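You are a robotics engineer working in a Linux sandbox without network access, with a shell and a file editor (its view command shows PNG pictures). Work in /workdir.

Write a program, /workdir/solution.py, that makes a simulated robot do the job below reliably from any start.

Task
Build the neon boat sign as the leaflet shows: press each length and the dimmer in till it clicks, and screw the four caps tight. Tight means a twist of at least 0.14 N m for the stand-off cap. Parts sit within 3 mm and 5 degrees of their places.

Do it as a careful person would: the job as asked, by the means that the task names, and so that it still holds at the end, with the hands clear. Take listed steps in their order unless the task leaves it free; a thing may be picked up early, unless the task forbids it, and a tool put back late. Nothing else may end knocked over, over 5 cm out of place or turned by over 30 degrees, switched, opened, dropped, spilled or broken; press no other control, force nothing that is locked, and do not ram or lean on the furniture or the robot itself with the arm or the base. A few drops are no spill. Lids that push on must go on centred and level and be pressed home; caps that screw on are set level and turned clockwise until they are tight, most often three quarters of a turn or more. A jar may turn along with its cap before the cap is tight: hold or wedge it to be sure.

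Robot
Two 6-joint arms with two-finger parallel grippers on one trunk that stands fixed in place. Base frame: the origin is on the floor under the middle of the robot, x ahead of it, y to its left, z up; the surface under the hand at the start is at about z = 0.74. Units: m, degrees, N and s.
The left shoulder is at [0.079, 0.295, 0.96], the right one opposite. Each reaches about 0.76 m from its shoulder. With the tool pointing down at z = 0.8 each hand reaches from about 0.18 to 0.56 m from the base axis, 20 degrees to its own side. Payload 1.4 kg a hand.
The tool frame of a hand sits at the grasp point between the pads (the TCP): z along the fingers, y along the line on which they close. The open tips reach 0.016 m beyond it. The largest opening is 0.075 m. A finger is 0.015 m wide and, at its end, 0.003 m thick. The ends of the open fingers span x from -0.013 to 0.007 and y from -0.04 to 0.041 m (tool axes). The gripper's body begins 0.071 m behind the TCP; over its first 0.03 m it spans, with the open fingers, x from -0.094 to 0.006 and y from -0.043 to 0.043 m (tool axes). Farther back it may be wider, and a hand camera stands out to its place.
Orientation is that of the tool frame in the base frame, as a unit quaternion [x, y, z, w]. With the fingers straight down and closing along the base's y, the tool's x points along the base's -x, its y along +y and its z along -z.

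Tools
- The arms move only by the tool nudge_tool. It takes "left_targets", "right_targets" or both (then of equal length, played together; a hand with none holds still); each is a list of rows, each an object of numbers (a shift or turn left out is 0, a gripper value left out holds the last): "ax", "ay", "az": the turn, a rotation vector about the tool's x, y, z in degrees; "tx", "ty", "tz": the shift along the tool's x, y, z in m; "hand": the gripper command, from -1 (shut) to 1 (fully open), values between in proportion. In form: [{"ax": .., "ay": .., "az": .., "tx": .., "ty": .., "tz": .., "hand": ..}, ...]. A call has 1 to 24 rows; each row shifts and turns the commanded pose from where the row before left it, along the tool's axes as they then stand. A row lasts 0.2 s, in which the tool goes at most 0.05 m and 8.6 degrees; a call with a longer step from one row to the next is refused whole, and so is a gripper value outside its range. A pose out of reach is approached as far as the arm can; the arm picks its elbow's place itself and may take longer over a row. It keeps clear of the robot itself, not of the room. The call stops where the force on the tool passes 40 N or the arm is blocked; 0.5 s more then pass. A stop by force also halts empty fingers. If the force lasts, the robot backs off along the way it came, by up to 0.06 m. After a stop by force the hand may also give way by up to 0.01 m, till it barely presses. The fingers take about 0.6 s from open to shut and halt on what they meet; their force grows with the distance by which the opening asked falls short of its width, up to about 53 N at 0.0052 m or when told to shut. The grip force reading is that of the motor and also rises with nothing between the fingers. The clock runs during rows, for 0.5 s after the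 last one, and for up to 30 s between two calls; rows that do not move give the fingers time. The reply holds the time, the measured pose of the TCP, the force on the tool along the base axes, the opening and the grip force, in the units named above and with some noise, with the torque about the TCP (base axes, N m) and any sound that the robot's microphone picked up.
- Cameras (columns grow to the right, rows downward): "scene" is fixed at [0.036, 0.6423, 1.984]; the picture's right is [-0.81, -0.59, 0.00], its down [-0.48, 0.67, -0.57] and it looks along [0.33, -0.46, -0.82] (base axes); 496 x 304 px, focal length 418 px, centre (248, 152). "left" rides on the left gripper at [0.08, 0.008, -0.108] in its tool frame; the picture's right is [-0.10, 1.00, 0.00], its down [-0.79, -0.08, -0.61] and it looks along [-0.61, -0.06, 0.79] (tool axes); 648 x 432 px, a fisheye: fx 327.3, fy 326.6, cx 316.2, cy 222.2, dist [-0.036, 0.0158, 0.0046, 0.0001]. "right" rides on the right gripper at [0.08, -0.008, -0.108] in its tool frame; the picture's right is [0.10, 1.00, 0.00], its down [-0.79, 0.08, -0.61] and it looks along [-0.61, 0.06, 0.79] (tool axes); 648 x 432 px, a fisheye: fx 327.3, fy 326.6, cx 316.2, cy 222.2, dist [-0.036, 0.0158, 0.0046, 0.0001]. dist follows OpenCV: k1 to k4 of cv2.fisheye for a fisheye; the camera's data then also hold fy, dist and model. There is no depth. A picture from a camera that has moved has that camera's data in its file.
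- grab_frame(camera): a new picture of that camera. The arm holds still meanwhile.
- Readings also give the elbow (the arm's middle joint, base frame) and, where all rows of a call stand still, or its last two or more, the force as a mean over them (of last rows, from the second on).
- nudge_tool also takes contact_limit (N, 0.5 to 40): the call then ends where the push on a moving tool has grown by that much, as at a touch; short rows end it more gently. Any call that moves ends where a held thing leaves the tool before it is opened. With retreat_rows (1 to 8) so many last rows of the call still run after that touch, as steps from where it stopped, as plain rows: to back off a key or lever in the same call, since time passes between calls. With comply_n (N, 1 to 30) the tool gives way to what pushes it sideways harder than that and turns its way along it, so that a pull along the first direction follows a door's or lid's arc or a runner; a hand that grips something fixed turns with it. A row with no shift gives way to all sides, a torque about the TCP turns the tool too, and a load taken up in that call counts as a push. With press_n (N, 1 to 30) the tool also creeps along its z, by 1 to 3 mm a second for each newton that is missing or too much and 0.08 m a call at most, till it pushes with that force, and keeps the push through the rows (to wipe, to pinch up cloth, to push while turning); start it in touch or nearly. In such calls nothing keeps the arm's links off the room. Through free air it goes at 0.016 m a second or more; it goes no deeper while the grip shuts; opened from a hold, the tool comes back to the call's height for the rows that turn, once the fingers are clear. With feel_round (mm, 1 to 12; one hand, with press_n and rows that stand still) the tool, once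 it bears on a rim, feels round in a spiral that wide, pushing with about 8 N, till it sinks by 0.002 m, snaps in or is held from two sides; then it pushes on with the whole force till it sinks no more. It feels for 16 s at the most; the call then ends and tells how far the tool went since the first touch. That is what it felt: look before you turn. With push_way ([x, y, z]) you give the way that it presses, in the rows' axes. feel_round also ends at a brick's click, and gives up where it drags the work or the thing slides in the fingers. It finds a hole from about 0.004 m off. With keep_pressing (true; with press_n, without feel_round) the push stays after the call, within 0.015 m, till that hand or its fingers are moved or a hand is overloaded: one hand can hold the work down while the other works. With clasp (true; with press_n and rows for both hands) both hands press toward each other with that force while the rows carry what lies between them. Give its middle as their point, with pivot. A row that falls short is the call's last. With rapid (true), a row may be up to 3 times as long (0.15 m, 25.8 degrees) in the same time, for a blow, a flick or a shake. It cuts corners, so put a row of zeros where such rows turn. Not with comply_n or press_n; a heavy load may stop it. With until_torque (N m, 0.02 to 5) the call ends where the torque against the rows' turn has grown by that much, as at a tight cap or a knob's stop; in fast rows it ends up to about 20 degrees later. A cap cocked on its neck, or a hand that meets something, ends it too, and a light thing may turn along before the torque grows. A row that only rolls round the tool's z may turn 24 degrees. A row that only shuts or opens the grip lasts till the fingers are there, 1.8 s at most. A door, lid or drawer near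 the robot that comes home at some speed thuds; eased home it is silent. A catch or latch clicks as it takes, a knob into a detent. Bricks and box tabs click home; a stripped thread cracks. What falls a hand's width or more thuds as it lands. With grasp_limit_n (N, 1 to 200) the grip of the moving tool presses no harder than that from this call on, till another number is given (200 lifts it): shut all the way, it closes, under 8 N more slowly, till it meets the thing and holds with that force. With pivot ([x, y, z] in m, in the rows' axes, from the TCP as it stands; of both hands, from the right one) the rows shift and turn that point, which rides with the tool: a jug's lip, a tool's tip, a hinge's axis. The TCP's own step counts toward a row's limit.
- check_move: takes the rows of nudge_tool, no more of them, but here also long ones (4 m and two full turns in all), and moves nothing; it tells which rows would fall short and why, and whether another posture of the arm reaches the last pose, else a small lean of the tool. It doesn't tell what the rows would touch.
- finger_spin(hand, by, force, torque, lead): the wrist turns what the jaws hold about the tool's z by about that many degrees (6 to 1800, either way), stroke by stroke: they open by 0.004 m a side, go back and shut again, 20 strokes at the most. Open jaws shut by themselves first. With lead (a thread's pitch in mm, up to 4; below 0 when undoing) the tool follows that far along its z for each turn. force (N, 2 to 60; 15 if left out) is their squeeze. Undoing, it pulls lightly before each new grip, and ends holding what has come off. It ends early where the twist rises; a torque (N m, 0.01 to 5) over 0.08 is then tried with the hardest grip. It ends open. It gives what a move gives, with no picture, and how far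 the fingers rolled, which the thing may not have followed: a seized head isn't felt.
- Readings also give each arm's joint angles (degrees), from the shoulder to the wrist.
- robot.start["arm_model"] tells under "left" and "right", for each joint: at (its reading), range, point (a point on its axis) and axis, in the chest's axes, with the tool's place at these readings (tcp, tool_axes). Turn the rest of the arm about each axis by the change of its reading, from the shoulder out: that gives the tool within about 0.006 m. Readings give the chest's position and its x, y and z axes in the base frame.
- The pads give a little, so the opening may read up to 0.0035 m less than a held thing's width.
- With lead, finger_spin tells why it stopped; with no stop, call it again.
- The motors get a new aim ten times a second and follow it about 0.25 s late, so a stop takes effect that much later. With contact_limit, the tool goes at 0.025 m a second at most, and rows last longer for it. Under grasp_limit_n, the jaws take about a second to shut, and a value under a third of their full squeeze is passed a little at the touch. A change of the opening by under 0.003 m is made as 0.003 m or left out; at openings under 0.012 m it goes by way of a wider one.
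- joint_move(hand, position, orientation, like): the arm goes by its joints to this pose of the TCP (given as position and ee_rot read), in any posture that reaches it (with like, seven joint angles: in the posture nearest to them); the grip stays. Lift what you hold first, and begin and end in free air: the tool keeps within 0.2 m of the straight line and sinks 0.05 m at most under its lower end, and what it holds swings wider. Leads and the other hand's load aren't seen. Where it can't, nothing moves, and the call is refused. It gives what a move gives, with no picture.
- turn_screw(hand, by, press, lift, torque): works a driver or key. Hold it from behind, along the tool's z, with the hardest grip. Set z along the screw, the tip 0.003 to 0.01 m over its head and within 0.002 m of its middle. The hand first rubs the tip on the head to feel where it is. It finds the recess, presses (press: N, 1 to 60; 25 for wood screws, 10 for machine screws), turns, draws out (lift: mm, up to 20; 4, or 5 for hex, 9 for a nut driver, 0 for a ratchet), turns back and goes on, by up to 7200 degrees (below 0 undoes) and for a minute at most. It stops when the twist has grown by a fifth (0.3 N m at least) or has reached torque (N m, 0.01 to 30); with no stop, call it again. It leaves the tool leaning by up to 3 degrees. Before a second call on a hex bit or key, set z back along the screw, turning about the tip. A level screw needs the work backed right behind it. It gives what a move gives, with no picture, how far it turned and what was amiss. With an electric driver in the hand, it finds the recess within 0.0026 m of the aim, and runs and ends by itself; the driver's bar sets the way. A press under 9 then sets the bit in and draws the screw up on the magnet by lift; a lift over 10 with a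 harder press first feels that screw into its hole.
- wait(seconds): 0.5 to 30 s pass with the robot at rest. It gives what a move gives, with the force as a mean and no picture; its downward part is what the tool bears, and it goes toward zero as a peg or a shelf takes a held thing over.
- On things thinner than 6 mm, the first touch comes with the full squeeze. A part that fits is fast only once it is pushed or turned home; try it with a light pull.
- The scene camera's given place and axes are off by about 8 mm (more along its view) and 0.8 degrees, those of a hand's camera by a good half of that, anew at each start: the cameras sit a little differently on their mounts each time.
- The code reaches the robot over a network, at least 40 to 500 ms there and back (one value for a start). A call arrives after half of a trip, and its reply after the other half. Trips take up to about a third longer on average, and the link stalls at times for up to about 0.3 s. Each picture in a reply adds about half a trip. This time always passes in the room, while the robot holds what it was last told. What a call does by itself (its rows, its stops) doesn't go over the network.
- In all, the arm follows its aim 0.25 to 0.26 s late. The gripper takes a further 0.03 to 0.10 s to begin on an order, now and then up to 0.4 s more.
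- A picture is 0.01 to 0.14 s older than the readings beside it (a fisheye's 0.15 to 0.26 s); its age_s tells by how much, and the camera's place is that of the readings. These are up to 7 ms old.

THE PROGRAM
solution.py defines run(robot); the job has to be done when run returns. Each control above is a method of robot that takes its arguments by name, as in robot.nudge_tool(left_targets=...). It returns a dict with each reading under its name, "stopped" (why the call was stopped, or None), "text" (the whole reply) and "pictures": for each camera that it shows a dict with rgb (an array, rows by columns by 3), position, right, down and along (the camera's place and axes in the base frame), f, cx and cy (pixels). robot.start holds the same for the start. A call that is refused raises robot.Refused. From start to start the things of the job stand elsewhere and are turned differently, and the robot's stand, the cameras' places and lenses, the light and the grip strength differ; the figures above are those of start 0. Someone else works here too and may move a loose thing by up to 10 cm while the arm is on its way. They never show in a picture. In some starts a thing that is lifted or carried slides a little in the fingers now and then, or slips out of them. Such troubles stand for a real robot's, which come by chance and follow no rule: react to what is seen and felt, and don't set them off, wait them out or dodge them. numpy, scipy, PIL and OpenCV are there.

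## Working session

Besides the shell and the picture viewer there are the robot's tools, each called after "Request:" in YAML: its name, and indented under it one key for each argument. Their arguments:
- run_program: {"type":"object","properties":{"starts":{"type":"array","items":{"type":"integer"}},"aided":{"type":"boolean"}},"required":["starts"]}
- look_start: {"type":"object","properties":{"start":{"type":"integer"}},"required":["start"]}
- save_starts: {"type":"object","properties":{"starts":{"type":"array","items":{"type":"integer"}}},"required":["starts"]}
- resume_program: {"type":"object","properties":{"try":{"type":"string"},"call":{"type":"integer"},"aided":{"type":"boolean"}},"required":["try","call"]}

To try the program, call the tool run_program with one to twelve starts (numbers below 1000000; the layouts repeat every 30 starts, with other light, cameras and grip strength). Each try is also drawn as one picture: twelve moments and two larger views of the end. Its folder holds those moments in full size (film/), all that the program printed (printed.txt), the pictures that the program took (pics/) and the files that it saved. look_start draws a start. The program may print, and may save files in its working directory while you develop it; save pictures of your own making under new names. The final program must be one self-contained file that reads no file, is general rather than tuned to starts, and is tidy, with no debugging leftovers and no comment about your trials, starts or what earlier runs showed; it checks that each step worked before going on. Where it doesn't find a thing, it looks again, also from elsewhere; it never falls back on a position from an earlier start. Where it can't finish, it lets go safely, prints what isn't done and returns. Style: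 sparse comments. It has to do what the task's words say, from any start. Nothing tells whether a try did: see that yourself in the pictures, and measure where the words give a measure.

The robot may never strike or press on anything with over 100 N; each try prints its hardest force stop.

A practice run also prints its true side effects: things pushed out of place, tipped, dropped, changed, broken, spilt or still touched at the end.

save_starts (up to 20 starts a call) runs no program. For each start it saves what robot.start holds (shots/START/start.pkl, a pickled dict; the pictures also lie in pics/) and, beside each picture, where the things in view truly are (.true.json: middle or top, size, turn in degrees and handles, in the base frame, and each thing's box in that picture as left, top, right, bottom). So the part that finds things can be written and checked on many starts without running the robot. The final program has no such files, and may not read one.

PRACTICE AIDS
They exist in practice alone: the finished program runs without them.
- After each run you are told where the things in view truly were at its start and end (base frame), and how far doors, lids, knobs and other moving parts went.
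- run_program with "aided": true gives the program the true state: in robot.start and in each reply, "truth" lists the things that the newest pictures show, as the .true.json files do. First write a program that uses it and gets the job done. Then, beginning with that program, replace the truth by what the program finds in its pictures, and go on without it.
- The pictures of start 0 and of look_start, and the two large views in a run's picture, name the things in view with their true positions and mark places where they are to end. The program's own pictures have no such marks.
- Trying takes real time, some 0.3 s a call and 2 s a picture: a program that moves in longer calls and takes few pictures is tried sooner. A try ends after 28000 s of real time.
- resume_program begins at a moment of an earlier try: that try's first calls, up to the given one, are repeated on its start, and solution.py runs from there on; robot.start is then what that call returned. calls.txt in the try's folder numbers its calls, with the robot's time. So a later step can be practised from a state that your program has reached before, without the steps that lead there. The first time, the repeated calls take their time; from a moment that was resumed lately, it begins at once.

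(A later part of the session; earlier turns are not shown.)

```bash
cd /workdir; cat src/80_work.py src/90_job.py; cat dev/x8.py dev/harness.py dev/build.py
```

```text
# ---------------------------------------------------------------- picking and placing

GRIP_FORCE = 45
PRESSES = (12, 15, 18, 21, 24, 27, 30, 33, 36, 36)
ENTRY = 0.007  # how far over its seat a part meets the clips' lead-ins
IN_GRIP = (0.0012, 0.0008, 0.0012, 1.5, 1.5, 2.5)
SLID = (0.006, 0.004, 0.006, 10, 10, 5)


def way_out(tool):
    """Upward along the plane of the pads."""
    closing = tool[:3, 1]
    return unit(UP - closing * closing[2])


def key_points(place):
    """Where a part has to go in: at its ends and its clips."""
    return np.r_[place.shape.line[[0, -1]], np.c_[place.clips, np.zeros(len(place.clips))]]


class Worker(Cell):
    def widest_opening(self, arm, tool, least):
        relief = Relief(self.bench)
        room = relief.clearance(arm, tool, least)
        for extra in (0.012, 0.008, 0.004):
            if all(relief.clearance(arm, tool, least + e) >= min(room, 0.001) for e in np.arange(0.002, extra + 0.003, 0.002)):
                return least + extra
        return least

    def spot_again(self, thing, picture):
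        """Brings a part's pose up to date; gives its fit in each way that it may rest."""
        ways = fit_resting(picture, thing.shape, thing.pose, (16, 10, 6, 4, 3))
        shape, fit = likeliest(ways[:2] if thing.foot_known else ways)
        log('  spot',picture.number,thing.shape.name,fit.count,'%.2f'%fit.share,'sd %.1f'%(1000*np.sqrt(np.trace(fit.covariance[:2,:2]))),[round(f.misfit*f.visible,1) for _,f in ways],untwist(inv(thing.pose)@fit.pose)*S6) #dbg
        if fit.share < 0.7 or np.sqrt(np.trace(fit.covariance[:2, :2])) > 0.005:
            thing.foot_known = False
            self.bench.note(picture)
            raise Trouble('the %s does not lie where it was seen' % shape.name)
        if shape is not thing.shape:
            thing.shape, thing.pose, thing.foot_known = shape, on_table(fit.pose), False
            raise Trouble('the %s rests on another side than it seemed to' % shape.name)
        own = ways[shape is not shape.upright][1]
        thing.pose, thing.distance = on_table(own.pose), norm(own.pose[:3, 3] - picture.camera[:3, 3])
        return ways

    def find_foot(self, thing):
        """Looks at a length on its side from two corners, to tell its foot from its rounded top."""
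        middle, odds = thing.pose[:3, 3], 0
        arm = self.nearest_arm(middle)
        away = middle - arm_root(arm.hand)
        across = (yaw_of(thing.pose) - np.degrees(np.arctan2(away[1], away[0])) + 45) % 90
        for heading in (across, across - 90):
            picture = self.view(arm, middle, 0.13 + thing.shape.radius, (heading, 12, 0), 0.02)
            if picture:
                _, (_, left), (_, right) = self.spot_again(thing, picture)
                odds += right.misfit * right.visible - left.misfit * left.visible
            if abs(odds) > 25:
                break
        log('  FOOT odds %.1f'%odds,yaw_of(thing.pose)+180*(odds<0),true_of(self.robot,thing.shape.name)) #dbg
        thing.pose, thing.foot_known = thing.pose @ pose(turn(2, 180 * (odds < 0))), True

    def approach(self, move):
        """Brings the hand to just over a part, by two pictures; gives the part's pose as this arm sees it."""
        arm, thing = move.arm, move.thing
        tool = thing.pose @ move.hold
        overlooks = np.r_[tool @ pose(None, np.outer((0.09, 0.07, 0.05), -UP)), [shifted(tool, HOVER * UP)]]
        self.travel(arm, [overlooks[np.isfinite(strain(arm, overlooks, 0)).argmax()]], WIDE_OPEN)
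        planned = thing.pose
        lies = self.spot_again(thing, arm.look())[thing.shape is not thing.shape.upright][1].pose
        if thing.shape.name == 'cap':
            lies = pose(planned[:3, :3], lies[:3, 3])
        if norm(apply(planned, thing.shape.line) - apply(thing.pose, thing.shape.line)).max() > 0.012:
            raise Trouble('the %s has moved' % thing.shape.name)
        tool = lies @ move.hold
        opening = move.opening and self.widest_opening(arm, on_table(lies) @ move.hold, move.opening)
        way = way_out(tool)
        arm.glide(arm.joints(np.array([shifted(tool, 0.04 * way), arm.near(tool, 0.02 * way)])), opening)
        fit = fit_shape(arm.look(), thing.shape, lies, (0.003, 0.003, 0.0015, 0.3, 0.3, 2), (8, 5, 3))
        log('  close',fit.count,'%.2f'%fit.share,untwist(inv(lies)@fit.pose)*S6,'open',opening,'z %.1f'%(1000*(fit.pose[2,3]-TABLE_Z))) #dbg
        if fit.share < 0.55:
            raise Trouble('the %s has moved' % thing.shape.name)
        return fit.pose

    def roll_over(self, move):
        """Draws the shut fingertips across a length on its side, which tips it onto its foot."""
        arm, thing = move.arm, move.thing
        lies = self.approach(move)
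        touch = lies @ move.hold
        above = arm.raised(touch, 0.006)
        arm.settle(above, arm.aiming_weights([apply(arm.tool, (0, 0, 0.016))]), 2)
        arm.sink_to(touch, 0.005)
        log('  touch miss',apply(inv(lies),arm.tool[:3,3])*1000-move.hold[:3,3]*1000,'F',arm.force) #dbg
        ending = shifted(touch, lies[:3, :3] @ DRAG)
        arm.glide(arm.joints(blend(shifted(touch, -0.004 * UP), ending, 6)))
        log('  drag miss',apply(inv(lies),arm.tool[:3,3])*1000-move.hold[:3,3]*1000,'F',arm.force) #dbg
        arm.look() #dbg
        arm.glide(arm.joints(np.array([shifted(ending, lies[:3, 1] * 0.004 + 0.02 * UP), shifted(ending, HOVER * UP)])))
        self.bench.remove(thing)
        self.bench.things.append(Thing(thing.shape.upright, thing.pose @ pose(None, (0, 0.012, 0))))

    def take(self, move):
        arm, thing = move.arm, move.thing
        lies = self.approach(move)
        tool = lies @ move.hold
        arm.ease(tool)
        arm.settle(tool, tries=3)
        log('  grip miss',arm.miss(tool)*S6) #dbg
        along_pads = untwist(inv(tool) @ arm.tool) * (1, 0, 1, 0, 1, 0)
        self.grasp = self.first_grasp = move.squared @ twist(along_pads)
        arm.grip(0, grasp_limit_n=GRIP_FORCE)
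        if not self.fills_grip(arm, thing.shape):
            raise Trouble('the fingers have missed the %s' % thing.shape.name)
        self.bench.remove(thing)
        self.held = thing
        arm.glide(arm.joints(np.array([shifted(arm.tool, HOVER * UP)])))
        self.check_hold(arm, arm.look())

    def fills_grip(self, arm, shape):
        return max(shape.width - 0.011, 0.003) < arm.width < shape.width + 0.004

    def check_hold(self, arm, picture):
        """Finds how the part sits in the fingers; gives its pose and its shape as squashed by them."""
        def attempt(scale, spreads, reaches):
            shape = held.squashed(self.grasp, scale)
            return fit_shape(picture, shape, arm.tool @ inv(self.first_grasp), spreads, reaches,
                             apply(self.grasp, (0, 0, 0.012)), arm.tool @ inv(self.grasp)), shape

        def doubt(attempted):
            return 4 * attempted[0].misfit * attempted[0].visible + attempted[0].surprise

        held = self.held.shape
        if not self.fills_grip(arm, held):
            raise Trouble('the %s has slipped out' % held.name)
        squash = (arm.width + 0.0008) / held.width
        scales = (1, 0.96, 0.92) if squash > 0.85 else squash + np.array([0, -0.04, 0.04])
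        best = min((attempt(s, IN_GRIP, r) for s in scales for r in ((4, 3, 3), (10, 6, 4, 3, 3))), key=doubt)
        slid = min((attempt(s, SLID, (18, 14, 10, 6, 4, 3, 3)) for s in scales), key=doubt)
        log('  hold',picture.number,'w %.1f'%(arm.width*1000),best[0].count,'%.2f'%best[0].share,'doubt %.0f %.0f'%(doubt(best),doubt(slid)),untwist(self.first_grasp@inv(arm.tool)@best[0].pose)*S6) #dbg
        if doubt(slid) < doubt(best) - 20:
            log('  SLID',untwist(self.first_grasp@inv(arm.tool)@slid[0].pose)*S6) #dbg
            best, self.first_grasp = slid, inv(slid[0].pose) @ arm.tool
        self.grasp = inv(best[0].pose) @ arm.tool
        return best[0].pose, best[1]

    def let_go(self, arm, opening):
        """Opens the fingers and draws them off the part."""
        self.held = None
        arm.grip(opening)
        tool, way = arm.tool, way_out(arm.tool)
        arm.ease(shifted(tool, 0.008 * way))
        arm.glide(arm.joints(np.array([shifted(tool, 0.016 * way), shifted(tool, 0.016 * way + 0.026 * UP)])))

    def put(self, arm, spot):
        thing = self.held
        tool = spot @ set_down(thing.shape, self.grasp)
        self.travel(arm, [shifted(tool, HOVER * UP), arm.near(tool, 0.016 * UP)])
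        self.check_hold(arm, arm.look())
        tool = spot @ set_down(thing.shape, self.grasp)
        arm.ease(shifted(tool, -0.006 * UP))
        log('  put miss',arm.miss(tool)*S6,'F',arm.force) #dbg
        if arm.miss(tool)[2] < -0.008:
            raise Trouble('something is in the way of the %s' % thing.shape.name)
        thing.pose, thing.distance = on_table(arm.tool @ inv(self.grasp)), 0.6
        self.bench.things.append(thing)
        self.let_go(arm, thing.shape.width + 0.012)

    def set_aside(self, arm):
        """Puts what the hand holds on a free spot of the table."""
        shape = self.held.shape
        spots, crowded = self.bench.free_spots(shape)
        tools = spots @ set_down(shape, self.grasp)
        cost = crowded + strain(arm, tools) + 3 * norm(tools[:, :3, 3] - arm.tool[:3, 3])
        best = np.argsort(cost)[:min(np.isfinite(cost).sum(), 300)]
        best = best[Relief(self.bench).clearance(arm, shifted(tools[best], 0.004 * UP), shape.width + 0.012) > 0]
        if not len(best):
            raise Trouble('there is no room for the %s' % shape.name)
        self.put(arm, spots[best[0]])

    def sight(self, arm, board):
        """Finds the held part and the board in one picture; gives the board's pose as this arm sees it."""
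        picture = arm.look()
        held = [self.check_hold(arm, picture)] if self.held else []
        fit = fit_board(picture, self.bench.places, board, (0.004, 0.004, 0.003, 1, 1, 1), (8, 5, 3, 3), held)
        log('  board',fit.count,'%.2f'%fit.share,untwist(inv(board)@fit.pose)*S6,'sd',np.sqrt(np.diag(fit.covariance))[:3]*1000) #dbg
        if fit.share < 0.5:
            raise Trouble('the board is not where it was')
        return fit.pose

    def hover(self, arm, board, seat):
        """The pose from which the shoulder lowers the held part into the lead-ins, just clear of the clips."""
        entry = shifted(board @ seat @ self.grasp, ENTRY * UP)
        lowest = apply(inv(board) @ arm.raised(entry, 0.01) @ inv(self.grasp), self.held.shape.points)[:, 2].min()
        return arm.raised(entry, 0.01 + CLIP_HEIGHT + 0.005 - lowest)

    def bring_over(self, arm, place):
        """Brings the held part over its place; gives the board's pose, and the part's pose on the board."""
        cost, seats, _ = rate_seats(self.bench, Relief(self.bench), arm, place, self.grasp[None])
        if not np.isfinite(cost[0]):
            raise Trouble('the %s cannot be seated from this grip' % place.shape.name)
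        board = self.bench.board
        seat = inv(board) @ seats[0]
        tool = seats[0] @ self.grasp
        self.travel(arm, [shifted(tool, HOVER * UP), arm.raised(shifted(tool, ENTRY * UP), 0.016)])
        return self.sight(arm, board), seat

    def lower_in(self, arm, place, board, seat):
        """Lowers the held part between its clips; gives the board's pose, and whether the part went in."""
        weights = arm.aiming_weights(apply(arm.tool @ inv(self.grasp), key_points(place)))
        arm.settle(self.hover(arm, board, seat), weights, 2.5, 2)
        board = self.sight(arm, board)
        arm.settle(self.hover(arm, board, seat), weights, 1.5, 5)
        log('  hover miss',arm.miss(self.hover(arm, board, seat))*S6,'worst %.1f'%abs(weights@arm.miss(self.hover(arm, board, seat))).max()) #dbg
        arm.sink_to(board @ seat @ self.grasp, -0.003)
        log('  down miss',arm.miss(board @ seat @ self.grasp)*S6,'F',arm.force) #dbg
        board = self.sight(arm, board)
        off = apply(inv(board @ seat) @ arm.tool @ inv(self.grasp), key_points(place)) - key_points(place)
        log('  off',off.T.ravel()*1000,true_of(self.robot,place.shape.name)) #dbg
        return board, off[:, 2].mean() < 0.007 and norm(off[:, :2]).max() < 0.003

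    def press(self, arm, point):
        """Presses harder and harder till the click, then eases off; tells whether it came."""
        rest = arm.aim
        for force in PRESSES:
            if 'snap' in arm.sound:
                break
            try:
                arm.push(point, force)
            except Trouble:
                break
        arm.jump(rest)
        return 'snap' in arm.sound

    def is_wrong_twin(self, arm, place):
        """A curved length fills the grip again only over the place that it was bent for."""
        return place.shape.name in ('wave', 'gull') and arm.width < 0.009

    def seat(self, arm, places):
        arm.sound, place = '', places[0]
        board, seat = self.bring_over(arm, place)
        for _ in range(4):
            board, inside = self.lower_in(arm, place, board, seat)
            if self.is_wrong_twin(arm, place) and len(places) > 1:
                log('  WRONG TWIN') #dbg
                self.held.misfits.append(place)
                arm.sink_to(arm.tool, -0.014)
                return self.seat(arm, places[1:])
            clicked = inside and self.press(arm, apply(arm.tool, (0, 0, 0.01)))
            if inside: log('  PRESSED',place.shape.name,clicked) #dbg
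            if clicked:
                place.state = 'seated'
                self.let_go(arm, self.widest_opening(arm, arm.tool, place.shape.width + 0.006))
                self.sight(arm, board)
                log('  end',true_of(self.robot,place.shape.name),self.robot.time) #dbg
                return
            arm.sink_to(self.hover(arm, board, seat), 0)
        raise Trouble('the %s does not go into its place' % place.shape.name)
# ---------------------------------------------------------------- the job

class Job(Worker):
    def choices(self, places):
        """Pairs of a loose part and a place for it, the closest first."""
        pairs = [(thing, place) for thing in self.bench.things for place in places
                 if thing.shape.upright is place.shape and place not in thing.misfits]
        return sorted(pairs, key=lambda pair: norm(pair[0].pose[:3, 3] - (self.bench.board @ pair[1].seat)[:3, 3]))

    def search(self, places):
        """Looks for a part all over the table."""
        for x, y in grid((0.3, 0.48, 0.66), (-0.62, -0.44, -0.26, 0.26, 0.44, 0.62)):
            picture = self.view(self.nearest_arm((x, y)), (x, y, TABLE_Z), 0.27)
            if picture:
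                self.bench.note(picture)
            if self.choices(places):
                return
        raise Trouble('the %s is nowhere to be seen' % places[0].shape.name)

    def advance(self, places):
        """One move toward filling one of these like places."""
        if not self.choices(places):
            self.search(places)
        thing, place = self.choices(places)[0]
        if thing.shape is not place.shape and not thing.foot_known:
            self.find_foot(thing)
        move = Planner(self.bench, list(self.arms.values()), thing, place).best()
        if not move:
            raise Trouble('there is no way to take the %s' % place.shape.name)
        log('MOVE',place.shape.name,move.arm.hand,'cost %.1f'%move.cost,move.kind,None if move.spot is None else move.spot[:2,3],'from',move.thing.pose[:2,3],'hold',move.hold[:3,3]*1000,'tilt %.0f'%angle_between(move.hold[:3,2],-UP),'t',self.robot.time,'call',self.robot.count) #dbg
        if move.kind == 'roll':
            return self.roll_over(move)
        self.take(move)
        if move.kind == 'carry':
            return self.put(move.arm, move.spot)
        self.seat(move.arm, [place] + [p for p in places if p is not place and p not in thing.misfits])

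    def recover(self):
        arm = self.busy
        if self.held and self.fills_grip(arm, self.held.shape):
            arm.sink_to(arm.tool, -0.02)
            self.set_aside(arm)
        elif Relief(self.bench).clearance(arm, arm.tool, arm.width) < 0.015:
            self.let_go(arm, max(arm.width, 0.025))
        self.held = None

    def fill(self, places, tries=8):
        for _ in range(tries * len(places)):
            empty = [place for place in places if place.state == 'empty']
            if not empty:
                return
            try:
                self.advance(empty)
            except Trouble as trouble:
                log('TROUBLE',trouble) #dbg
                self.recover()
MODES={.3394:'b',.2646:'d',.295:'c',.3433:'c'}
class Enough(Exception): pass
_adv=Job.advance
def advance(job,places):
    job.troubles=open('log.txt').read().count('TROUBLE')
    if job.robot.time>job.limit or job.troubles>6: raise Enough
    checkpoint(job,'c%d'%job.robot.count)
    _adv(job,places)
Job.advance=advance
def groups(job):
    out={}
    for p in job.bench.places: out.setdefault(p.shape,[]).append(p)
    return list(out.values())
def cap_truth(job):
    t=job.robot.truth;t=t['things'] if isinstance(t,dict) else t or []
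    return [(x['centre'],x['yaw'],x.get('tilt'),x.get('size')) for x in t if 'cap' in x['name']]
def cap_trial(job,place,forces):
    thing,_=job.choices([place])[0]
    move=Planner(job.bench,list(job.arms.values()),thing,place).best();arm=move.arm
    log('MOVE cap',arm.hand,move.kind,move.cost,thing.pose[:2,3],(job.bench.board@place.seat)[:2,3],'t',job.robot.time,'call',job.robot.count)
    job.take(move);log('  w',arm.width)
    board=job.bench.board;relief=Relief(job.bench)
    caps=inv(board)@longest_stroke(relief,arm,board@place.seat,move.squared);seat=caps[0];log('  stroke',len(caps)*7.5)
    tool=board@seat@job.grasp
    job.travel(arm,[shifted(tool,HOVER*UP),arm.raised(shifted(tool,ENTRY*UP),.016)])
    board=job.sight(arm,board);arm.sound=''
    board,inside=job.lower_in(arm,place,board,seat);log('  truth',cap_truth(job),arm.sound.count('heard'))
    checkpoint(job,'cap%d'%job.robot.count,board,caps,place)
    for n,force in enumerate(forces):
        arm.grip(0,grasp_limit_n=force)
        rest=apply(inv(board@place.seat)@arm.tool@inv(job.grasp),(0,0,0))
        for i in range(0,len(caps)-1,5):
            z=apply(inv(board@place.seat)@arm.tool@inv(job.grasp),(0,0,0))[2]
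            tools=shifted(board@caps[i+1:i+6]@job.grasp,(z-.003)*UP)
            arm.glide(arm.joints(tools));arm.look()
            log('  turn',n,force,i,len(SHOTS)-1,'at',apply(inv(board@place.seat)@arm.tool@inv(job.grasp),(0,0,0))*1000,'lead',arm.aim-arm.q,'F',arm.force,'M',arm.reply[arm.hand+'_moment'],'w %.1f'%(arm.width*1000),cap_truth(job))
        z=apply(inv(board@place.seat)@arm.tool@inv(job.grasp),(0,0,0))[2]
        arm.grip(.034);arm.look();log('  open',len(SHOTS)-1,cap_truth(job))
        if n<len(forces)-1:
            tools=shifted(board@caps[::-1]@job.grasp,(z+.001)*UP)
            arm.glide(arm.joints(tools));arm.settle(tools[-1],tries=3);log('  back',arm.miss(tools[-1])*S6)
    place.state='seated';job.let_go(arm,.034);arm.look();log('  end',len(SHOTS)-1,cap_truth(job))
@guarded
def run(robot):
    key=round(robot.start['left_position'][0],4);log('key',key)
    robot=Spy(robot);job=Job(robot);job.survey();checkpoint(job,'survey');job.limit=480
    log([(t.shape.name,t.pose[:2,3].round(3).tolist()) for t in job.bench.things])
    G=groups(job);mode=MODES.get(key,'a')
    if mode=='c':
        pairs=job.choices(G[-1]);near=min(G[-1],key=lambda p:norm((job.bench.board@p.seat)[:2,3]-(.3,-.3)))
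        cap_trial(job,near,(12,12,12,12,20,30,50))
        return
    order={'a':range(12),'b':(2,11,12,10,4,7,8),'d':(7,5,6,4,8,9,12)}[mode]
    try:
        for i in order: job.fill(G[i],5)
    except Enough: pass
import pickle,os,time,traceback,re
np.set_printoptions(precision=2,suppress=True,linewidth=200)
LOG=open('log.txt','w');SHOTS=[];CALLS=[]
S6=np.array([1000,1000,1000,57.3,57.3,57.3])
def log(*a): print(*a,file=LOG,flush=True)
class Spy:
    def __init__(s,robot,count=0): s._r=robot;s.start=robot.start;s.Refused=robot.Refused;s.count=count;s.truth=robot.start.get('truth');s.time=robot.start.get('time_s',0)
    def __getattr__(s,name):
        f=getattr(s._r,name)
        def call(**k):
            try: r=f(**k)
            except s.Refused as e: log('  REFUSED',name,str(e)[:300]);raise
            s.count+=1;s.time=r.get('time_s',s.time)
            if r.get('pictures'): s.truth=r.get('truth')
            CALLS.append((s.count,name,k,{a:b for a,b in r.items() if a not in('pictures','truth')}))
            extra=[l for l in r['text'].splitlines() if not re.match(r'(time_s|left_|right_|chest|right joints|left joints|stops so far)',l)]
            if extra and name!='grab_frame': log('  #%d %s: %s'%(s.count,name,' | '.join(extra)[:400]))
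            return r
        return call
_look=Arm.look
def look(arm):
    p=_look(arm);p.number=len(SHOTS)
    SHOTS.append(dict(call=arm.robot.count,hand=arm.hand,q=p.q,tool=p.tool,mount=p.mount,gain=arm.gain,width=arm.width,truth=arm.robot.truth,force=arm.force));return p
Arm.look=look
class _P(pickle.Pickler):
    def persistent_id(s,o):
        if isinstance(o,Spy): return 'robot'
        if isinstance(o,type) and globals().get(o.__name__) is o and o.__module__==Arm.__module__: return 'class '+o.__name__
def checkpoint(w,tag,*more):
    with open('ck_%s.pkl'%tag,'wb') as f: _P(f).dump((w.robot.count,w,more))
    log('checkpoint',tag,'call',w.robot.count,'t',w.robot.time)
def restore(robot,path):
    spy=Spy(robot) if robot else None
    class U(pickle.Unpickler):
        def persistent_load(s,i): return spy if i=='robot' else globals()[i[6:]]
    count,w,more=U(open(path,'rb')).load()
    if spy: spy.count=count
    return (w,*more)
def true_of(robot,name):
    t=robot.truth;t=t['things'] if isinstance(t,dict) else t or []
    return [(x['centre'],x['yaw'],x.get('tilt')) for x in t if name in x['name']]
def guarded(f):
    def run(robot):
        pickle.dump({k:v for k,v in robot.start.items() if k!='pictures'},open('start.pkl','wb'))
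        try: f(robot)
        except Exception: s=traceback.format_exc();log(s);print(s[-600:])
        finally: pickle.dump((SHOTS,CALLS),open('calls.pkl','wb'))
    return run
import sys,glob
s='\n\n'.join(open(f).read().rstrip()+'\n' for f in sorted(glob.glob('/workdir/src/*.py')))
if not sys.argv[1:]: s=''.join(l for l in s.splitlines(True) if not l.rstrip().endswith('#dbg'))
for f in sys.argv[1:]: s+='\n\n'+open(f).read()
open('/workdir/solution.py','w').write(s);compile(s,'s','exec');print(len(s.splitlines()),'lines')
```

```bash
cd /workdir; ls; ls runs 2>/dev/null | tail; ls start0/pics; cat dev/mock.py; cat dev/brief.sh; cat dev/an.py; cat tmp/v.py
```

```text
dev
pics
runs
shots
solution.py
src
start0
tmp
014_start2
015_start0
015_start2
015_start3
015_start4
016_start0
016_start2
016_start3
016_start4
016_start6
000_left.json
000_left.png
000_right.json
000_right.png
000_scene.json
000_scene.png
# crude stand-in for the robot: play-operator joints, flat-shaded pictures, height-only contact.  usage: mock.py START [troubles]
import os,sys,time as _t
exec(open('/workdir/dev/plantest.py').read().split("if __name__")[0])
RGB=dict(red=(200,40,40),orange=(240,140,30),yellow=(235,220,60),green=(40,200,60),blue=(30,110,230),purple=(140,60,200),pink=(240,130,190),white=(230,230,230),grey=(130,130,132))
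class Mock:
    class Refused(Exception): pass
    def __init__(s,start,trouble=0):
        s.start=pickle.load(open(f'/workdir/shots/{start%40}/start.pkl','rb'));s.t=0;s.rng=np.random.default_rng(start);s.trouble=trouble
        b,_=setup(start%40);s.board=b.board;s.things=b.things;s.places=b.places
        s.q={h:read_joints(h,s.start) for h in SIDE};s.aim={h:v.copy() for h,v in s.q.items()};s.w={h:.075 for h in SIDE};s.F={h:np.zeros(3) for h in SIDE}
        s.err={h:ERROR_MEAN+ERROR_SPREAD*s.rng.normal(size=18)*.6 for h in SIDE};s.held={};s.text='';s.fixed=[];s.rays={};s.stopped=None;s.turned={}
        s.tex=np.full((1080,1440,3),45,np.uint8)
        for p in s.places[:14]: cv2.polylines(s.tex,[np.int32((apply(p.seat,p.shape.line)[:,:2]+BOARD_HALF)*4000*16)],False,(150,150,150),11,cv2.LINE_AA,4)
    def tool(s,h,q=None):
        q=s.q[h] if q is None else q;return true_tool(h,s.err[h],q+sag(h,q))
    def reply(s):
        r=dict(time_s=s.t,stopped=s.stopped,text=s.text,pictures={});s.text='';s.stopped=None
        for h,q in s.q.items():
            q=q+BACKLASH*np.clip(s.aim[h]-q,-1,1);side=SIDE[h];r[h+'_joint angles']=[-side*q[0],q[1],0,q[2]+90,q[3],side*q[4]+90,-side*q[5]]
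            r[h+'_position']=forward(h,q)[:3,3];r[h+'_width']=s.w[h];r[h+'_ft_force']=s.F[h];r[h+'_moment']=[0,0,0];r[h+'_grip_force']=0
        return r
    def seat_of(s,t,frame):
        for p in s.places:
            if p.shape is t.shape:
                for a in p.shape.turns if t.shape.name!='cap' else [yaw_of(inv(s.board@p.seat)@frame)]:
                    f=s.board@p.seat@pose(turn(2,a))
                    if norm((apply(frame,t.shape.line)-apply(f,t.shape.line))[:,:2]).max()<.0028: return f
    def floor(s,pts): return np.where((abs(apply(inv(s.board),pts)[:,:2])-BOARD_HALF).max(1)<0,BOARD_Z,TABLE_Z)
    def gap(s,h,q):
        T=s.tool(h,q);pts=apply(T,fingers(s.w[h])[::3]);g=(pts[:,2]-s.floor(pts)).min();s.on=None
        for t in s.things:
            if t is s.held.get(h,[0])[0]:
                f=T@s.held[h][1];pts=apply(f,t.shape.points[::3]);fl=s.floor(pts);seat=s.seat_of(t,f)
                if fl.max()>.75 and seat is not None: e=apply(f,t.shape.line)[:,2].mean()-BOARD_Z-.003
                else: e=(pts[:,2]-fl-.0085*(fl>.75)).min()
                if e<g: g=e;s.on=(t,seat)
            elif s.w[h]<.004 and t.shape is not t.shape.upright:
                tip=apply(inv(t.pose)@T,(0,0,.016))
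                if abs(tip[0])<t.shape.line[-1,0] and .012<tip[1]<.025 and tip[2]<.011: t.shape=t.shape.upright;t.pose=t.pose@pose(None,(0,.012,0))
            elif s.w[h]<.004 and t.pose[2,3]>.76:
                tip=apply(T,(0,0,.016))
                if norm((apply(t.pose,t.shape.line)-tip)[:,:2]).min()<.006: g=tip[2]-t.pose[2,3]-.015;s.on=(t,s.seat_of(t,t.pose))
        return g
    def go(s,h,aim):
        assert np.isfinite(aim).all(),'row out of reach'
        lag=(aim+s.aim[h])/2;s.aim[h]=aim;b=np.array([.5,.1+.15*abs(weight_torque(h,s.q[h])[1]),1.15,1.15,1.1,.85])+s.rng.normal(size=6)*.05;q=np.clip(s.q[h],lag-BIAS-b,lag-BIAS+b);s.F[h]=np.zeros(3)
        if s.tool(h,q)[2,3]<.9 and s.gap(h,q)<-1e-5 and s.gap(h,q)<s.gap(h,s.q[h]):
            J=jacobian(h,s.q[h])[:3];tau=(s.q[h]-q)*STIFFNESS;s.F[h]=np.linalg.lstsq(J.T,tau,rcond=None)[0];F=s.F[h];lo,hi=s.q[h],q
            for _ in range(6):
                mid=(lo+hi)/2
                if s.gap(h,mid)<0: hi=mid
                else: lo=mid
            q=lo;s.gap(h,hi)
            if s.on and s.on[1] is not None and F[2]>20 and s.on[0] not in s.fixed and s.on[0].shape.name!='cap': s.fixed.append(s.on[0]);s.text+='heard: snap'
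        s.q[h]=q
        if h in s.held:
            t=s.held[h][0];t.pose=s.tool(h)@s.held[h][1]
            if t.pose[2,3]>.8 and s.rng.random()<.004*s.trouble: print('  [slips out]',t.shape.name,s.t);s.drop(h);s.w[h]=0
            elif t.pose[2,3]>.8 and s.rng.random()<.01*s.trouble: print('  [slides]',t.shape.name,s.t);s.held[h]=(t,twist(np.array([.003,0,.002,0,.1,0])*s.rng.normal(size=6))@s.held[h][1])
    def drop(s,h):
        t=s.held.pop(h)[0];seat=s.seat_of(t,t.pose)
        if seat is not None and t.pose[2,3]<BOARD_Z+.011: t.pose=seat;return
        f=t.pose@(np.eye(4) if t.shape is t.shape.upright else pose(turn(0,90),(0,.0075,.006)));up=t.shape.upright;z=s.floor(f[None,:3,3])[0];z+=.0085*(z>.75)
        if f[2,2]>.75 or not up.on_side: t.shape=up;t.pose=flat_pose(*f[:2,3],z,yaw_of(f))
        else: t.shape=up.on_side;t.pose=flat_pose(*apply(f,(0,0,.0075))[:2],z,yaw_of(f)+180*(f[2,1]<0))
    def hand(s,h,v):
        w=.0375*(v+1)
        if h in s.held:
            if w>s.held[h][0].shape.width: s.drop(h);s.w[h]=w
            return
        T=s.tool(h)
        for t in s.things:
            p=apply(inv(T)@t.pose,t.shape.line+.007*UP);near=(abs(p[:,0])<.012)&(abs(p[:,1])<s.w[h]/2-t.shape.width/2+.002)&(p[:,2]<.0225)&(p[:,2]>-.005)
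            if w<t.shape.width and near.any() and t not in s.fixed:
                s.held[h]=(t,shifted(inv(T)@t.pose,(0,-p[near,1].mean(),0)));s.w[h]=t.shape.width-.0003;return
        s.w[h]=w
    def nudge_tool(s,**k):
        for h in SIDE:
            rows=k.get(h+'_targets',[]);assert len(rows)<=24
            for r in rows:
                x=np.r_[[r.get(a,0) for a in('tx','ty','tz')],np.radians([r.get(a,0) for a in('ax','ay','az')])];assert np.isfinite(x).all() and norm(x[:3])<.05
                if 'hand' in r: s.hand(h,r['hand'])
                s.go(h,inverse(h,forward(h,s.aim[h])@twist(x)));s.t+=.2
            if rows: s.go(h,s.aim[h])
            for t in s.things:
                if s.trouble and t.pose[2,3]<.745 and not s.held and norm(t.pose[:3,3]-s.tool(h)[:3,3])<.12 and s.rng.random()<.02*s.trouble:
                    f=shifted(t.pose,np.r_[s.rng.uniform(-.07,.07,2),0]);L=apply(f,t.shape.line)
                    if s.floor(apply(f,t.shape.points*(1.3,2,1))).max()<.75 and all(o is t or norm(apply(o.pose,o.shape.line)[:,None]-L).min()>.03 for o in s.things): t.pose=f;print('  [moved]',t.shape.name,s.t)
        s.t+=.8;return s.reply()
    def joint_move(s,hand,position,orientation,like=None):
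        s.aim[hand]=inverse(hand,pose(Rotation.from_quat(orientation).as_matrix(),position));s.go(hand,s.aim[hand]);s.t+=2;return s.reply()
    def grab_frame(s,camera):
        shot=dict(s.start['pictures'][camera]);P=Picture(shot,np.ones(3),MOUNT[camera],0);P.place(s.tool(camera))
        if camera not in s.rays:
            d=(grid(np.arange(432),np.arange(648))[:,::-1]-P.centre)/P.focal;r=norm(d);a=np.linspace(0,1.5,500);a=np.interp(r,a*np.polyval([*P.dist[::-1],1],a*a),a)
            s.rays[camera]=np.float32(np.c_[d*(np.sin(a)/np.maximum(r,1e-9))[:,None],np.cos(a)]).reshape(432,648,3)
        M=inv(s.board)@P.camera;R=s.rays[camera]@np.float32(M[:3,:3].T);k=M[2,3]/np.maximum(-R[...,2],1e-3);at=(M[:2,3]+R[...,:2]*k[...,None]+BOARD_HALF)*4000
        im=cv2.remap(s.tex,*np.float32(at).transpose(2,0,1),cv2.INTER_LINEAR,borderValue=tuple(TABLE_RGB));im=cv2.resize(im,None,fx=2,fy=2)
        def fill(px,c):
            if abs(px).max()<1e4: cv2.fillConvexPoly(im,cv2.convexHull(np.int32((px*2+.5)*16)),c,8,4)
        for t in sorted(s.things,key=lambda t:t.pose[2,3]):
            if apply(inv(P.camera),t.pose[:3,3])[2]>.02:
                r=P.pixels(t.pose,t.shape.rings)
                for pair in zip(r,r[1:]): fill(np.concatenate(pair),RGB[t.shape.colour])
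        for c,side in zip(FINGER_CORNERS,(SIDE[camera],-SIDE[camera])):
            c=finger(np.r_[c,[(-.05,.01,-.06)]],side,s.w[camera])
            for idx in ([0,1,2,5,4],[2,3,6,5]): fill(P.pixels(P.tool,c[idx]),(25,25,28))
        shot['rgb']=cv2.resize(im,None,fx=.5,fy=.5,interpolation=cv2.INTER_AREA);s.t+=.4;s.n=getattr(s,'n',0)+1
        if os.environ.get('PICS'): cv2.imwrite('mock%03d.png'%(s.n-1),shot['rgb'][...,::-1])
        r=s.reply();r['pictures']={camera:shot};return r
if __name__=='__main__':
    os.makedirs('/workdir/tmp/m'+sys.argv[1],exist_ok=True);os.chdir('/workdir/tmp/m'+sys.argv[1]);m=Mock(int(sys.argv[1]),float(sys.argv[2]) if sys.argv[2:] else 0)
    import types;sol=types.ModuleType('sol');sys.modules['sol']=sol;exec(compile(open('/workdir/solution.py').read(),'/workdir/solution.py','exec'),sol.__dict__)
    t0=_t.time();sol.run(m);print('t %.0f cpu %.0f fixed %d'%(m.t,_t.time()-t0,len(m.fixed)))
for f in "$@"; do echo -n "$f: "; grep -E "MOVE|TROUBLE|PRESSED|  off |Error|TWIN|SLID|push" $f/log.txt | sed 's/long gleam/lgleam/;s/short gleam/sgleam/;s/deck line/deck/' | awk '/MOVE/{printf "; %s %s%s%s",$2,substr($3,1,1),$5,($6=="seat"?"":($6=="roll"?"R":"M"));next}/  off /{printf ".";next}/ push /{f=$2;next}/TWIN/{printf "T";next}/SLID/{printf "~";next}/PRESSED/{printf ($3=="True"?" OK%s":" NOSNAP%s"),f;next}{printf " [%s]",$0}'; echo; done
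exec(open('/workdir/dev/load.py').read())
import os
_src=open('/workdir/dev/harness.py').read().replace("open('log.txt','w')","sys.stdout");exec(_src)
def load_run(d):
    shots,calls=pickle.load(open(f'/workdir/runs/{d}/calls.pkl','rb'))
    files=sorted(glob.glob(f'/workdir/runs/{d}/pics/*.png'),key=lambda f:int(os.path.basename(f).split('_')[0]))
    files=[f for f in files if not os.path.basename(f).startswith('000')][-len(shots):]
    for s,f in zip(shots,files): s['file']=f
    return shots,calls
def pic(s):
    j=json.load(open(s['file'][:-3]+'json'));j['rgb']=cv2.imread(s['file'])[...,::-1].copy()
    p=Picture(j,s['gain'],s['mount'],s['width']);p.q,p.hand=s['q'],s['hand'];p.place(s['tool']);p.raw=j['rgb'][...,::-1].copy();return p
def sheet(ims,cols,out='/workdir/tmp/m.png'):
    ims=list(ims);ims+=[ims[0]*0]*(-len(ims)%cols)
    cv2.imwrite(out,np.vstack([np.hstack(ims[i:i+cols]) for i in range(0,len(ims),cols)]))
def crop(p,solids=(),box=(190,450,32,312),sc=1.3,text=''):
    im=cv2.resize(p.raw,None,fx=sc,fy=sc,interpolation=cv2.INTER_CUBIC)
    for i,(f,s) in enumerate(solids): draw(p,f,s,im,[(255,0,255),(0,255,255),(0,0,255)][i%3],sc)
    x0,x1,y0,y1=(int(v*sc) for v in box);im=im[y0:y1,x0:x1][::-1,::-1].copy()
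    cv2.putText(im,text,(4,14),0,.5,(0,255,255),1);return im
exec(open('/workdir/dev/an.py').read())
d=sys.argv[1];shots,calls=load_run(d)
ims=[]
for n in map(int,sys.argv[2:]):
    im=cv2.imread(shots[n]['file'])[20:340,130:520][::-1,::-1].copy();cv2.putText(im,str(n),(4,14),0,.5,(0,255,255),1);ims.append(im)
sheet(ims,3)
```

View /workdir/start0/pics/000_scene.png

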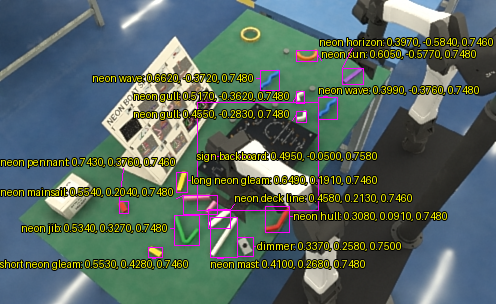

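```bash
cd /workdir; sh dev/brief.sh runs/016*; grep -v "^  #" runs/016_start0/log.txt | sed -n 1,70p | cut -c1-220
```

```text
runs/016_start0: ; wave r0.6.T~.... [TROUBLE the wave does not go into its place]; wave r0.4. OK30; wave r5.8M~; wave r0.5. OK21; hull l0.2. OK12; deck l0.9R; deck l0.6 [TROUBLE the move was stopped: stopped in row 1 (left hand): the held thing left the tool; the commanded pose is now the measured one]; deck l0.6 [TROUBLE the deck does not lie where it was seen]; deck l3.6. OK12; mast l0.8. NOSNAP36~..~. [TROUBLE the mast does not go into its place]
runs/016_start2: ; cap r0.643157488749543M
runs/016_start3: ; horizon r0.0R; horizon r0.5. OK15; jib l3.7~~. NOSNAP15. NOSNAP15.. NOSNAP15 [TROUBLE the jib does not go into its place]; jib r1.4~~. OK18; mainsail r0.7. OK33; pennant l0.0R; pennant r2.3 [TROUBLE the pennant does not lie where it was seen]; pennant r2.3 [TROUBLE the pennant does not lie where it was seen]; pennant r2.3 [TROUBLE the pennant does not lie where it was seen]; pennant r2.3 [TROUBLE the pennant does not lie where it was seen]; sun r1.0 [TROUBLE the fingers have missed the sun]; sun r1.0 [TROUBLE the fingers have missed the sun]
runs/016_start4:  [TROUBLE the deck does not lie where it was seen] [TROUBLE the deck does not lie where it was seen] [TROUBLE the deck does not lie where it was seen]; deck l0.3R; deck l0.6 [TROUBLE the deck rests on another side than it seemed to]; gull r1.7 [TROUBLE the move was stopped: stopped in row 3 (right hand): the held thing left the tool; the commanded pose is now the measured one]; gull r1.6~.... [TROUBLE the gull does not go into its place]; gull r1.5 [TROUBLE the move was stopped: stopped in row 3 (right hand): the held thing left the tool; the commanded pose is now the measured one]
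runs/016_start6: 
key 0.3271
checkpoint survey call 52 t 97.6
[('mast', [0.412, 0.269]), ('jib', [0.539, 0.327]), ('mainsail', [0.559, 0.204]), ('pennant', [0.746, 0.376]), ('long gleam', [0.652, 0.192]), ('short gleam', [0.556, 0.427]), ('dimmer', [0.339, 0.258]), ('deck line', [0
checkpoint c52 call 52 t 97.6
MOVE wave right cost 0.6 seat None from [ 0.4  -0.38] hold [ 1.97  1.04 19.4 ] tilt 12 t 97.6 call 52
  spot 24 wave 76 0.97 sd 0.5 [11.0] [-0.24  0.75  0.05  0.02 -0.04 -0.14]
  close 56 0.98 [ 0.47 -0.29  0.8   0.07 -0.06  0.03] open 0.033 z 0.9
  grip miss [ 0.21 -0.28  0.68 -0.49  0.47  0.03]
  hold 26 w 7.0 30 0.97 doubt 20 11 [ 1.   -0.14  0.52  0.4   0.38  1.48]
  hold 27 w 7.0 30 1.00 doubt 21 14 [ 0.9  -0.13  0.75  0.75 -0.03  2.13]
  board 166 0.83 [-0.54  0.26  0.37 -0.04  0.18 -0.14] sd [0.21 0.13 0.23]
  hold 28 w 7.0 30 1.00 doubt 23 14 [ 0.75 -0.02  0.67  1.12  0.02  2.15]
  board 152 0.86 [-0.56  0.04  0.02  0.04  0.02  0.1 ] sd [0.22 0.1  0.23]
  hover miss [ 0.1  -0.22  0.38  0.53  1.05  0.36] worst 1.1
  down miss [-0.01 -0.64 -8.25  0.51  1.2   0.29] F [-1.7 -2.   6.3]
  hold 29 w 7.0 30 1.00 doubt 18 10 [ 0.68  0.05  0.79  1.35 -0.08  2.22]
  board 147 0.87 [-0.68 -0.65 -0.06 -0.   -0.04  0.15] sd [0.22 0.1  0.22]
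  off [-0.16 -0.17 -0.16 -0.17  1.3   0.55  1.11  0.74  7.75  8.92  8.04  8.63] [([0.387, -0.119, 0.784], 90.0, 0), ([0.662, -0.372, 0.748], 89.0, 0)]
  WRONG TWIN
  hold 30 w 10.1 37 1.00 doubt 21 16 [ 0.66  0.27  0.85  0.85 -0.64  1.78]
  board 107 0.91 [-0.99 -0.32 -0.44  0.09  0.1  -0.08] sd [0.27 0.12 0.25]
  hold 31 w 10.9 35 0.95 doubt 35 19 [ 0.17  0.07  0.66  0.6  -0.25  2.25]
  board 107 0.91 [ 0.81  0.63  0.89  0.12 -0.05 -0.08] sd [0.29 0.1  0.25]
  hover miss [ 0.18 -0.83 -0.3   1.51  0.81  0.24] worst 1.4
  down miss [-0.43  0.3  -3.27  1.89  0.75  0.28] F [-4.9 -4.9  1.5]
  hold 32 w 10.9 33 0.89 doubt 51 29 [ 0.11  0.01  0.67  0.66 -0.16  2.3 ]
  SLID [ 1.36  1.09  2.57  0.91 -0.46  1.54]
  board 106 0.94 [ 0.17 -0.01  0.41 -0.02  0.13  0.04] sd [0.28 0.08 0.22]
  off [1.87 1.77 1.85 1.79 2.76 0.66 2.24 1.19 2.3  6.8  3.43 5.68] [([0.387, 0.02, 0.778], 89.0, 1), ([0.662, -0.372, 0.748], 89.0, 0)]
  hold 33 w 10.9 36 1.00 doubt 19 20 [-0.05  0.03 -0.19  0.   -0.23 -0.02]
  board 105 0.90 [-0.05 -0.32 -0.89 -0.09 -0.1   0.1 ] sd [0.29 0.1  0.26]
  hover miss [ 0.56 -0.91 -0.15  1.66  0.54 -0.1 ] worst 1.5
  down miss [-0.2  -0.91 -9.89  1.5   0.74 -0.04] F [-4.  -4.7  4. ]
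  hold 34 w 10.9 36 1.00 doubt 22 19 [-0.1   0.07 -0.06 -0.02  0.19  0.09]
  board 104 0.92 [ 0.43 -0.02  0.01 -0.01 -0.04 -0.05] sd [0.29 0.09 0.24]
  off [-0.86 -0.88 -0.87 -0.88  0.22  0.65  0.33  0.54  8.96 11.05  9.49 10.53] [([0.385, 0.022, 0.783], 91.0, 0), ([0.662, -0.372, 0.748], 89.0, 0)]
  hold 35 w 10.9 36 1.00 doubt 16 19 [-0.16 -0.03 -0.26 -0.16  0.13  0.02]
  board 107 0.90 [-0.41  0.13 -0.44 -0.    0.06  0.01] sd [0.29 0.1  0.26]
  hover miss [ 0.34 -1.07 -0.39  1.23  0.57  0.33] worst 1.3
  down miss [ 0.18 -2.13 -9.39  1.16  0.82  0.19] F [-7.6 -5.5  4.7]
  hold 36 w 10.9 36 1.00 doubt 30 35 [-0.09  0.05 -0.19 -0.01  0.37  0.2 ]
  board 106 0.93 [-1.15 -1.06  0.2  -0.03 -0.08  0.15] sd [0.29 0.09 0.24]
  off [-0.87 -0.88 -0.87 -0.88  1.55  1.23  1.47  1.31  8.46 10.14  8.88  9.72] [([0.386, 0.022, 0.783], 90.0, 1), ([0.662, -0.372, 0.748], 89.0, 0)]
  hold 37 w 10.9 35 0.97 doubt 37 32 [-0.17  0.03 -0.09 -0.06  0.53  0.16]
  board 109 0.92 [ 0.03  0.2  -0.32 -0.01  0.1  -0.04] sd [0.29 0.1  0.25]
  hover miss [-0.19 -0.83  0.48  0.84  0.67 -0.02] worst 1.5
  down miss [-1.19 -1.09 -9.27  0.72  0.96 -0.01] F [-3.  -2.7  5.7]
  hold 38 w 10.9 34 0.94 doubt 38 30 [-0.12  0.08 -0.23  0.    0.48  0.15]
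  board 105 0.93 [ 0.06  0.22  0.3   0.03 -0.08  0.09] sd [0.29 0.09 0.24]
  off [-1.04 -1.05 -1.04 -1.05  1.52  1.34  1.47  1.38  8.28  9.68  8.63  9.33] [([0.386, 0.022, 0.783], 90.0, 1), ([0.662, -0.372, 0.748], 89.0, 0)]
TROUBLE the wave does not go into its place
  hold 39 w 10.9 35 1.00 doubt 16 32 [-0.24 -0.12 -0.56 -0.38  0.22  0.22]
  put miss [ 3.89 -1.06 -1.95 -0.78 -0.21  0.01] F [-3.6  0.2 11.4]
checkpoint c113 call 113 t 200.1
MOVE wave right cost 0.4 seat None from [ 0.39 -0.33] hold [ 1.97  1.04 19.4 ] tilt 12 t 200.1 call 113
  spot 40 wave 77 0.99 sd 0.5 [9.0] [-1.54 -0.78  0.44  0.03 -0.04  0.47]
  close 52 1.00 [-0.02  0.94  0.47  0.06 -0.07 -0.05] open 0.033 z 0.9
  grip miss [-0.44  0.2  -0.58  0.25  0.36 -0.15]
  hold 42 w 7.0 31 1.00 doubt 19 14 [ 0.33 -0.78  0.65 -0.2   0.45  2.85]
  hold 43 w 10.9 36 0.97 doubt 33 27 [ 0.21 -0.14  0.74  0.47 -1.05  2.49]
  board 107 0.88 [-1.17 -0.65  0.19  0.16  0.05  0.09] sd [0.27 0.12 0.27]
  hold 44 w 10.9 37 0.97 doubt 28 22 [ 0.2  -0.09  0.91  0.59 -0.89  2.37]
  board 102 0.87 [ 0.76  0.85  0.31  0.03  0.09 -0.13] sd [0.29 0.09 0.23]
  hover miss [-0.23  0.64  1.98 -0.55 -1.07  0.51] worst 1.4
  down miss [-0.31  1.34 -4.44 -0.15 -0.9   0.5 ] F [-0.2 -0.2  2. ]
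  hold 45 w 10.9 36 0.95 doubt 53 56 [ 0.23 -0.06  0.97  0.64 -0.86  2.34]
  board 104 0.91 [ 0.36 -0.2  -0.47 -0.06 -0.05 -0.  ] sd [0.29 0.08 0.21]
  off [ 0.96  0.95  0.96  0.95  0.8  -0.27  0.53 -0.    5.18  4.71  5.06  4.83] [([0.386, 0.019, 0.781], 89.0, 2), ([0.662, -0.372, 0.748], 89.0, 0)]
    push 12 of 32 slant [0. 0.] F [-0.1  1.3  8.9] lead [ 0.14  3.36  1.85  0.38 -0.66  0.1 ] w 10.9 False
    push 15 of 32 slant [0. 0.] F [ 1.3  2.1 14.6] lead [-0.19  4.66  2.41  0.02 -0.77 -0.11] w 10.9 False
```

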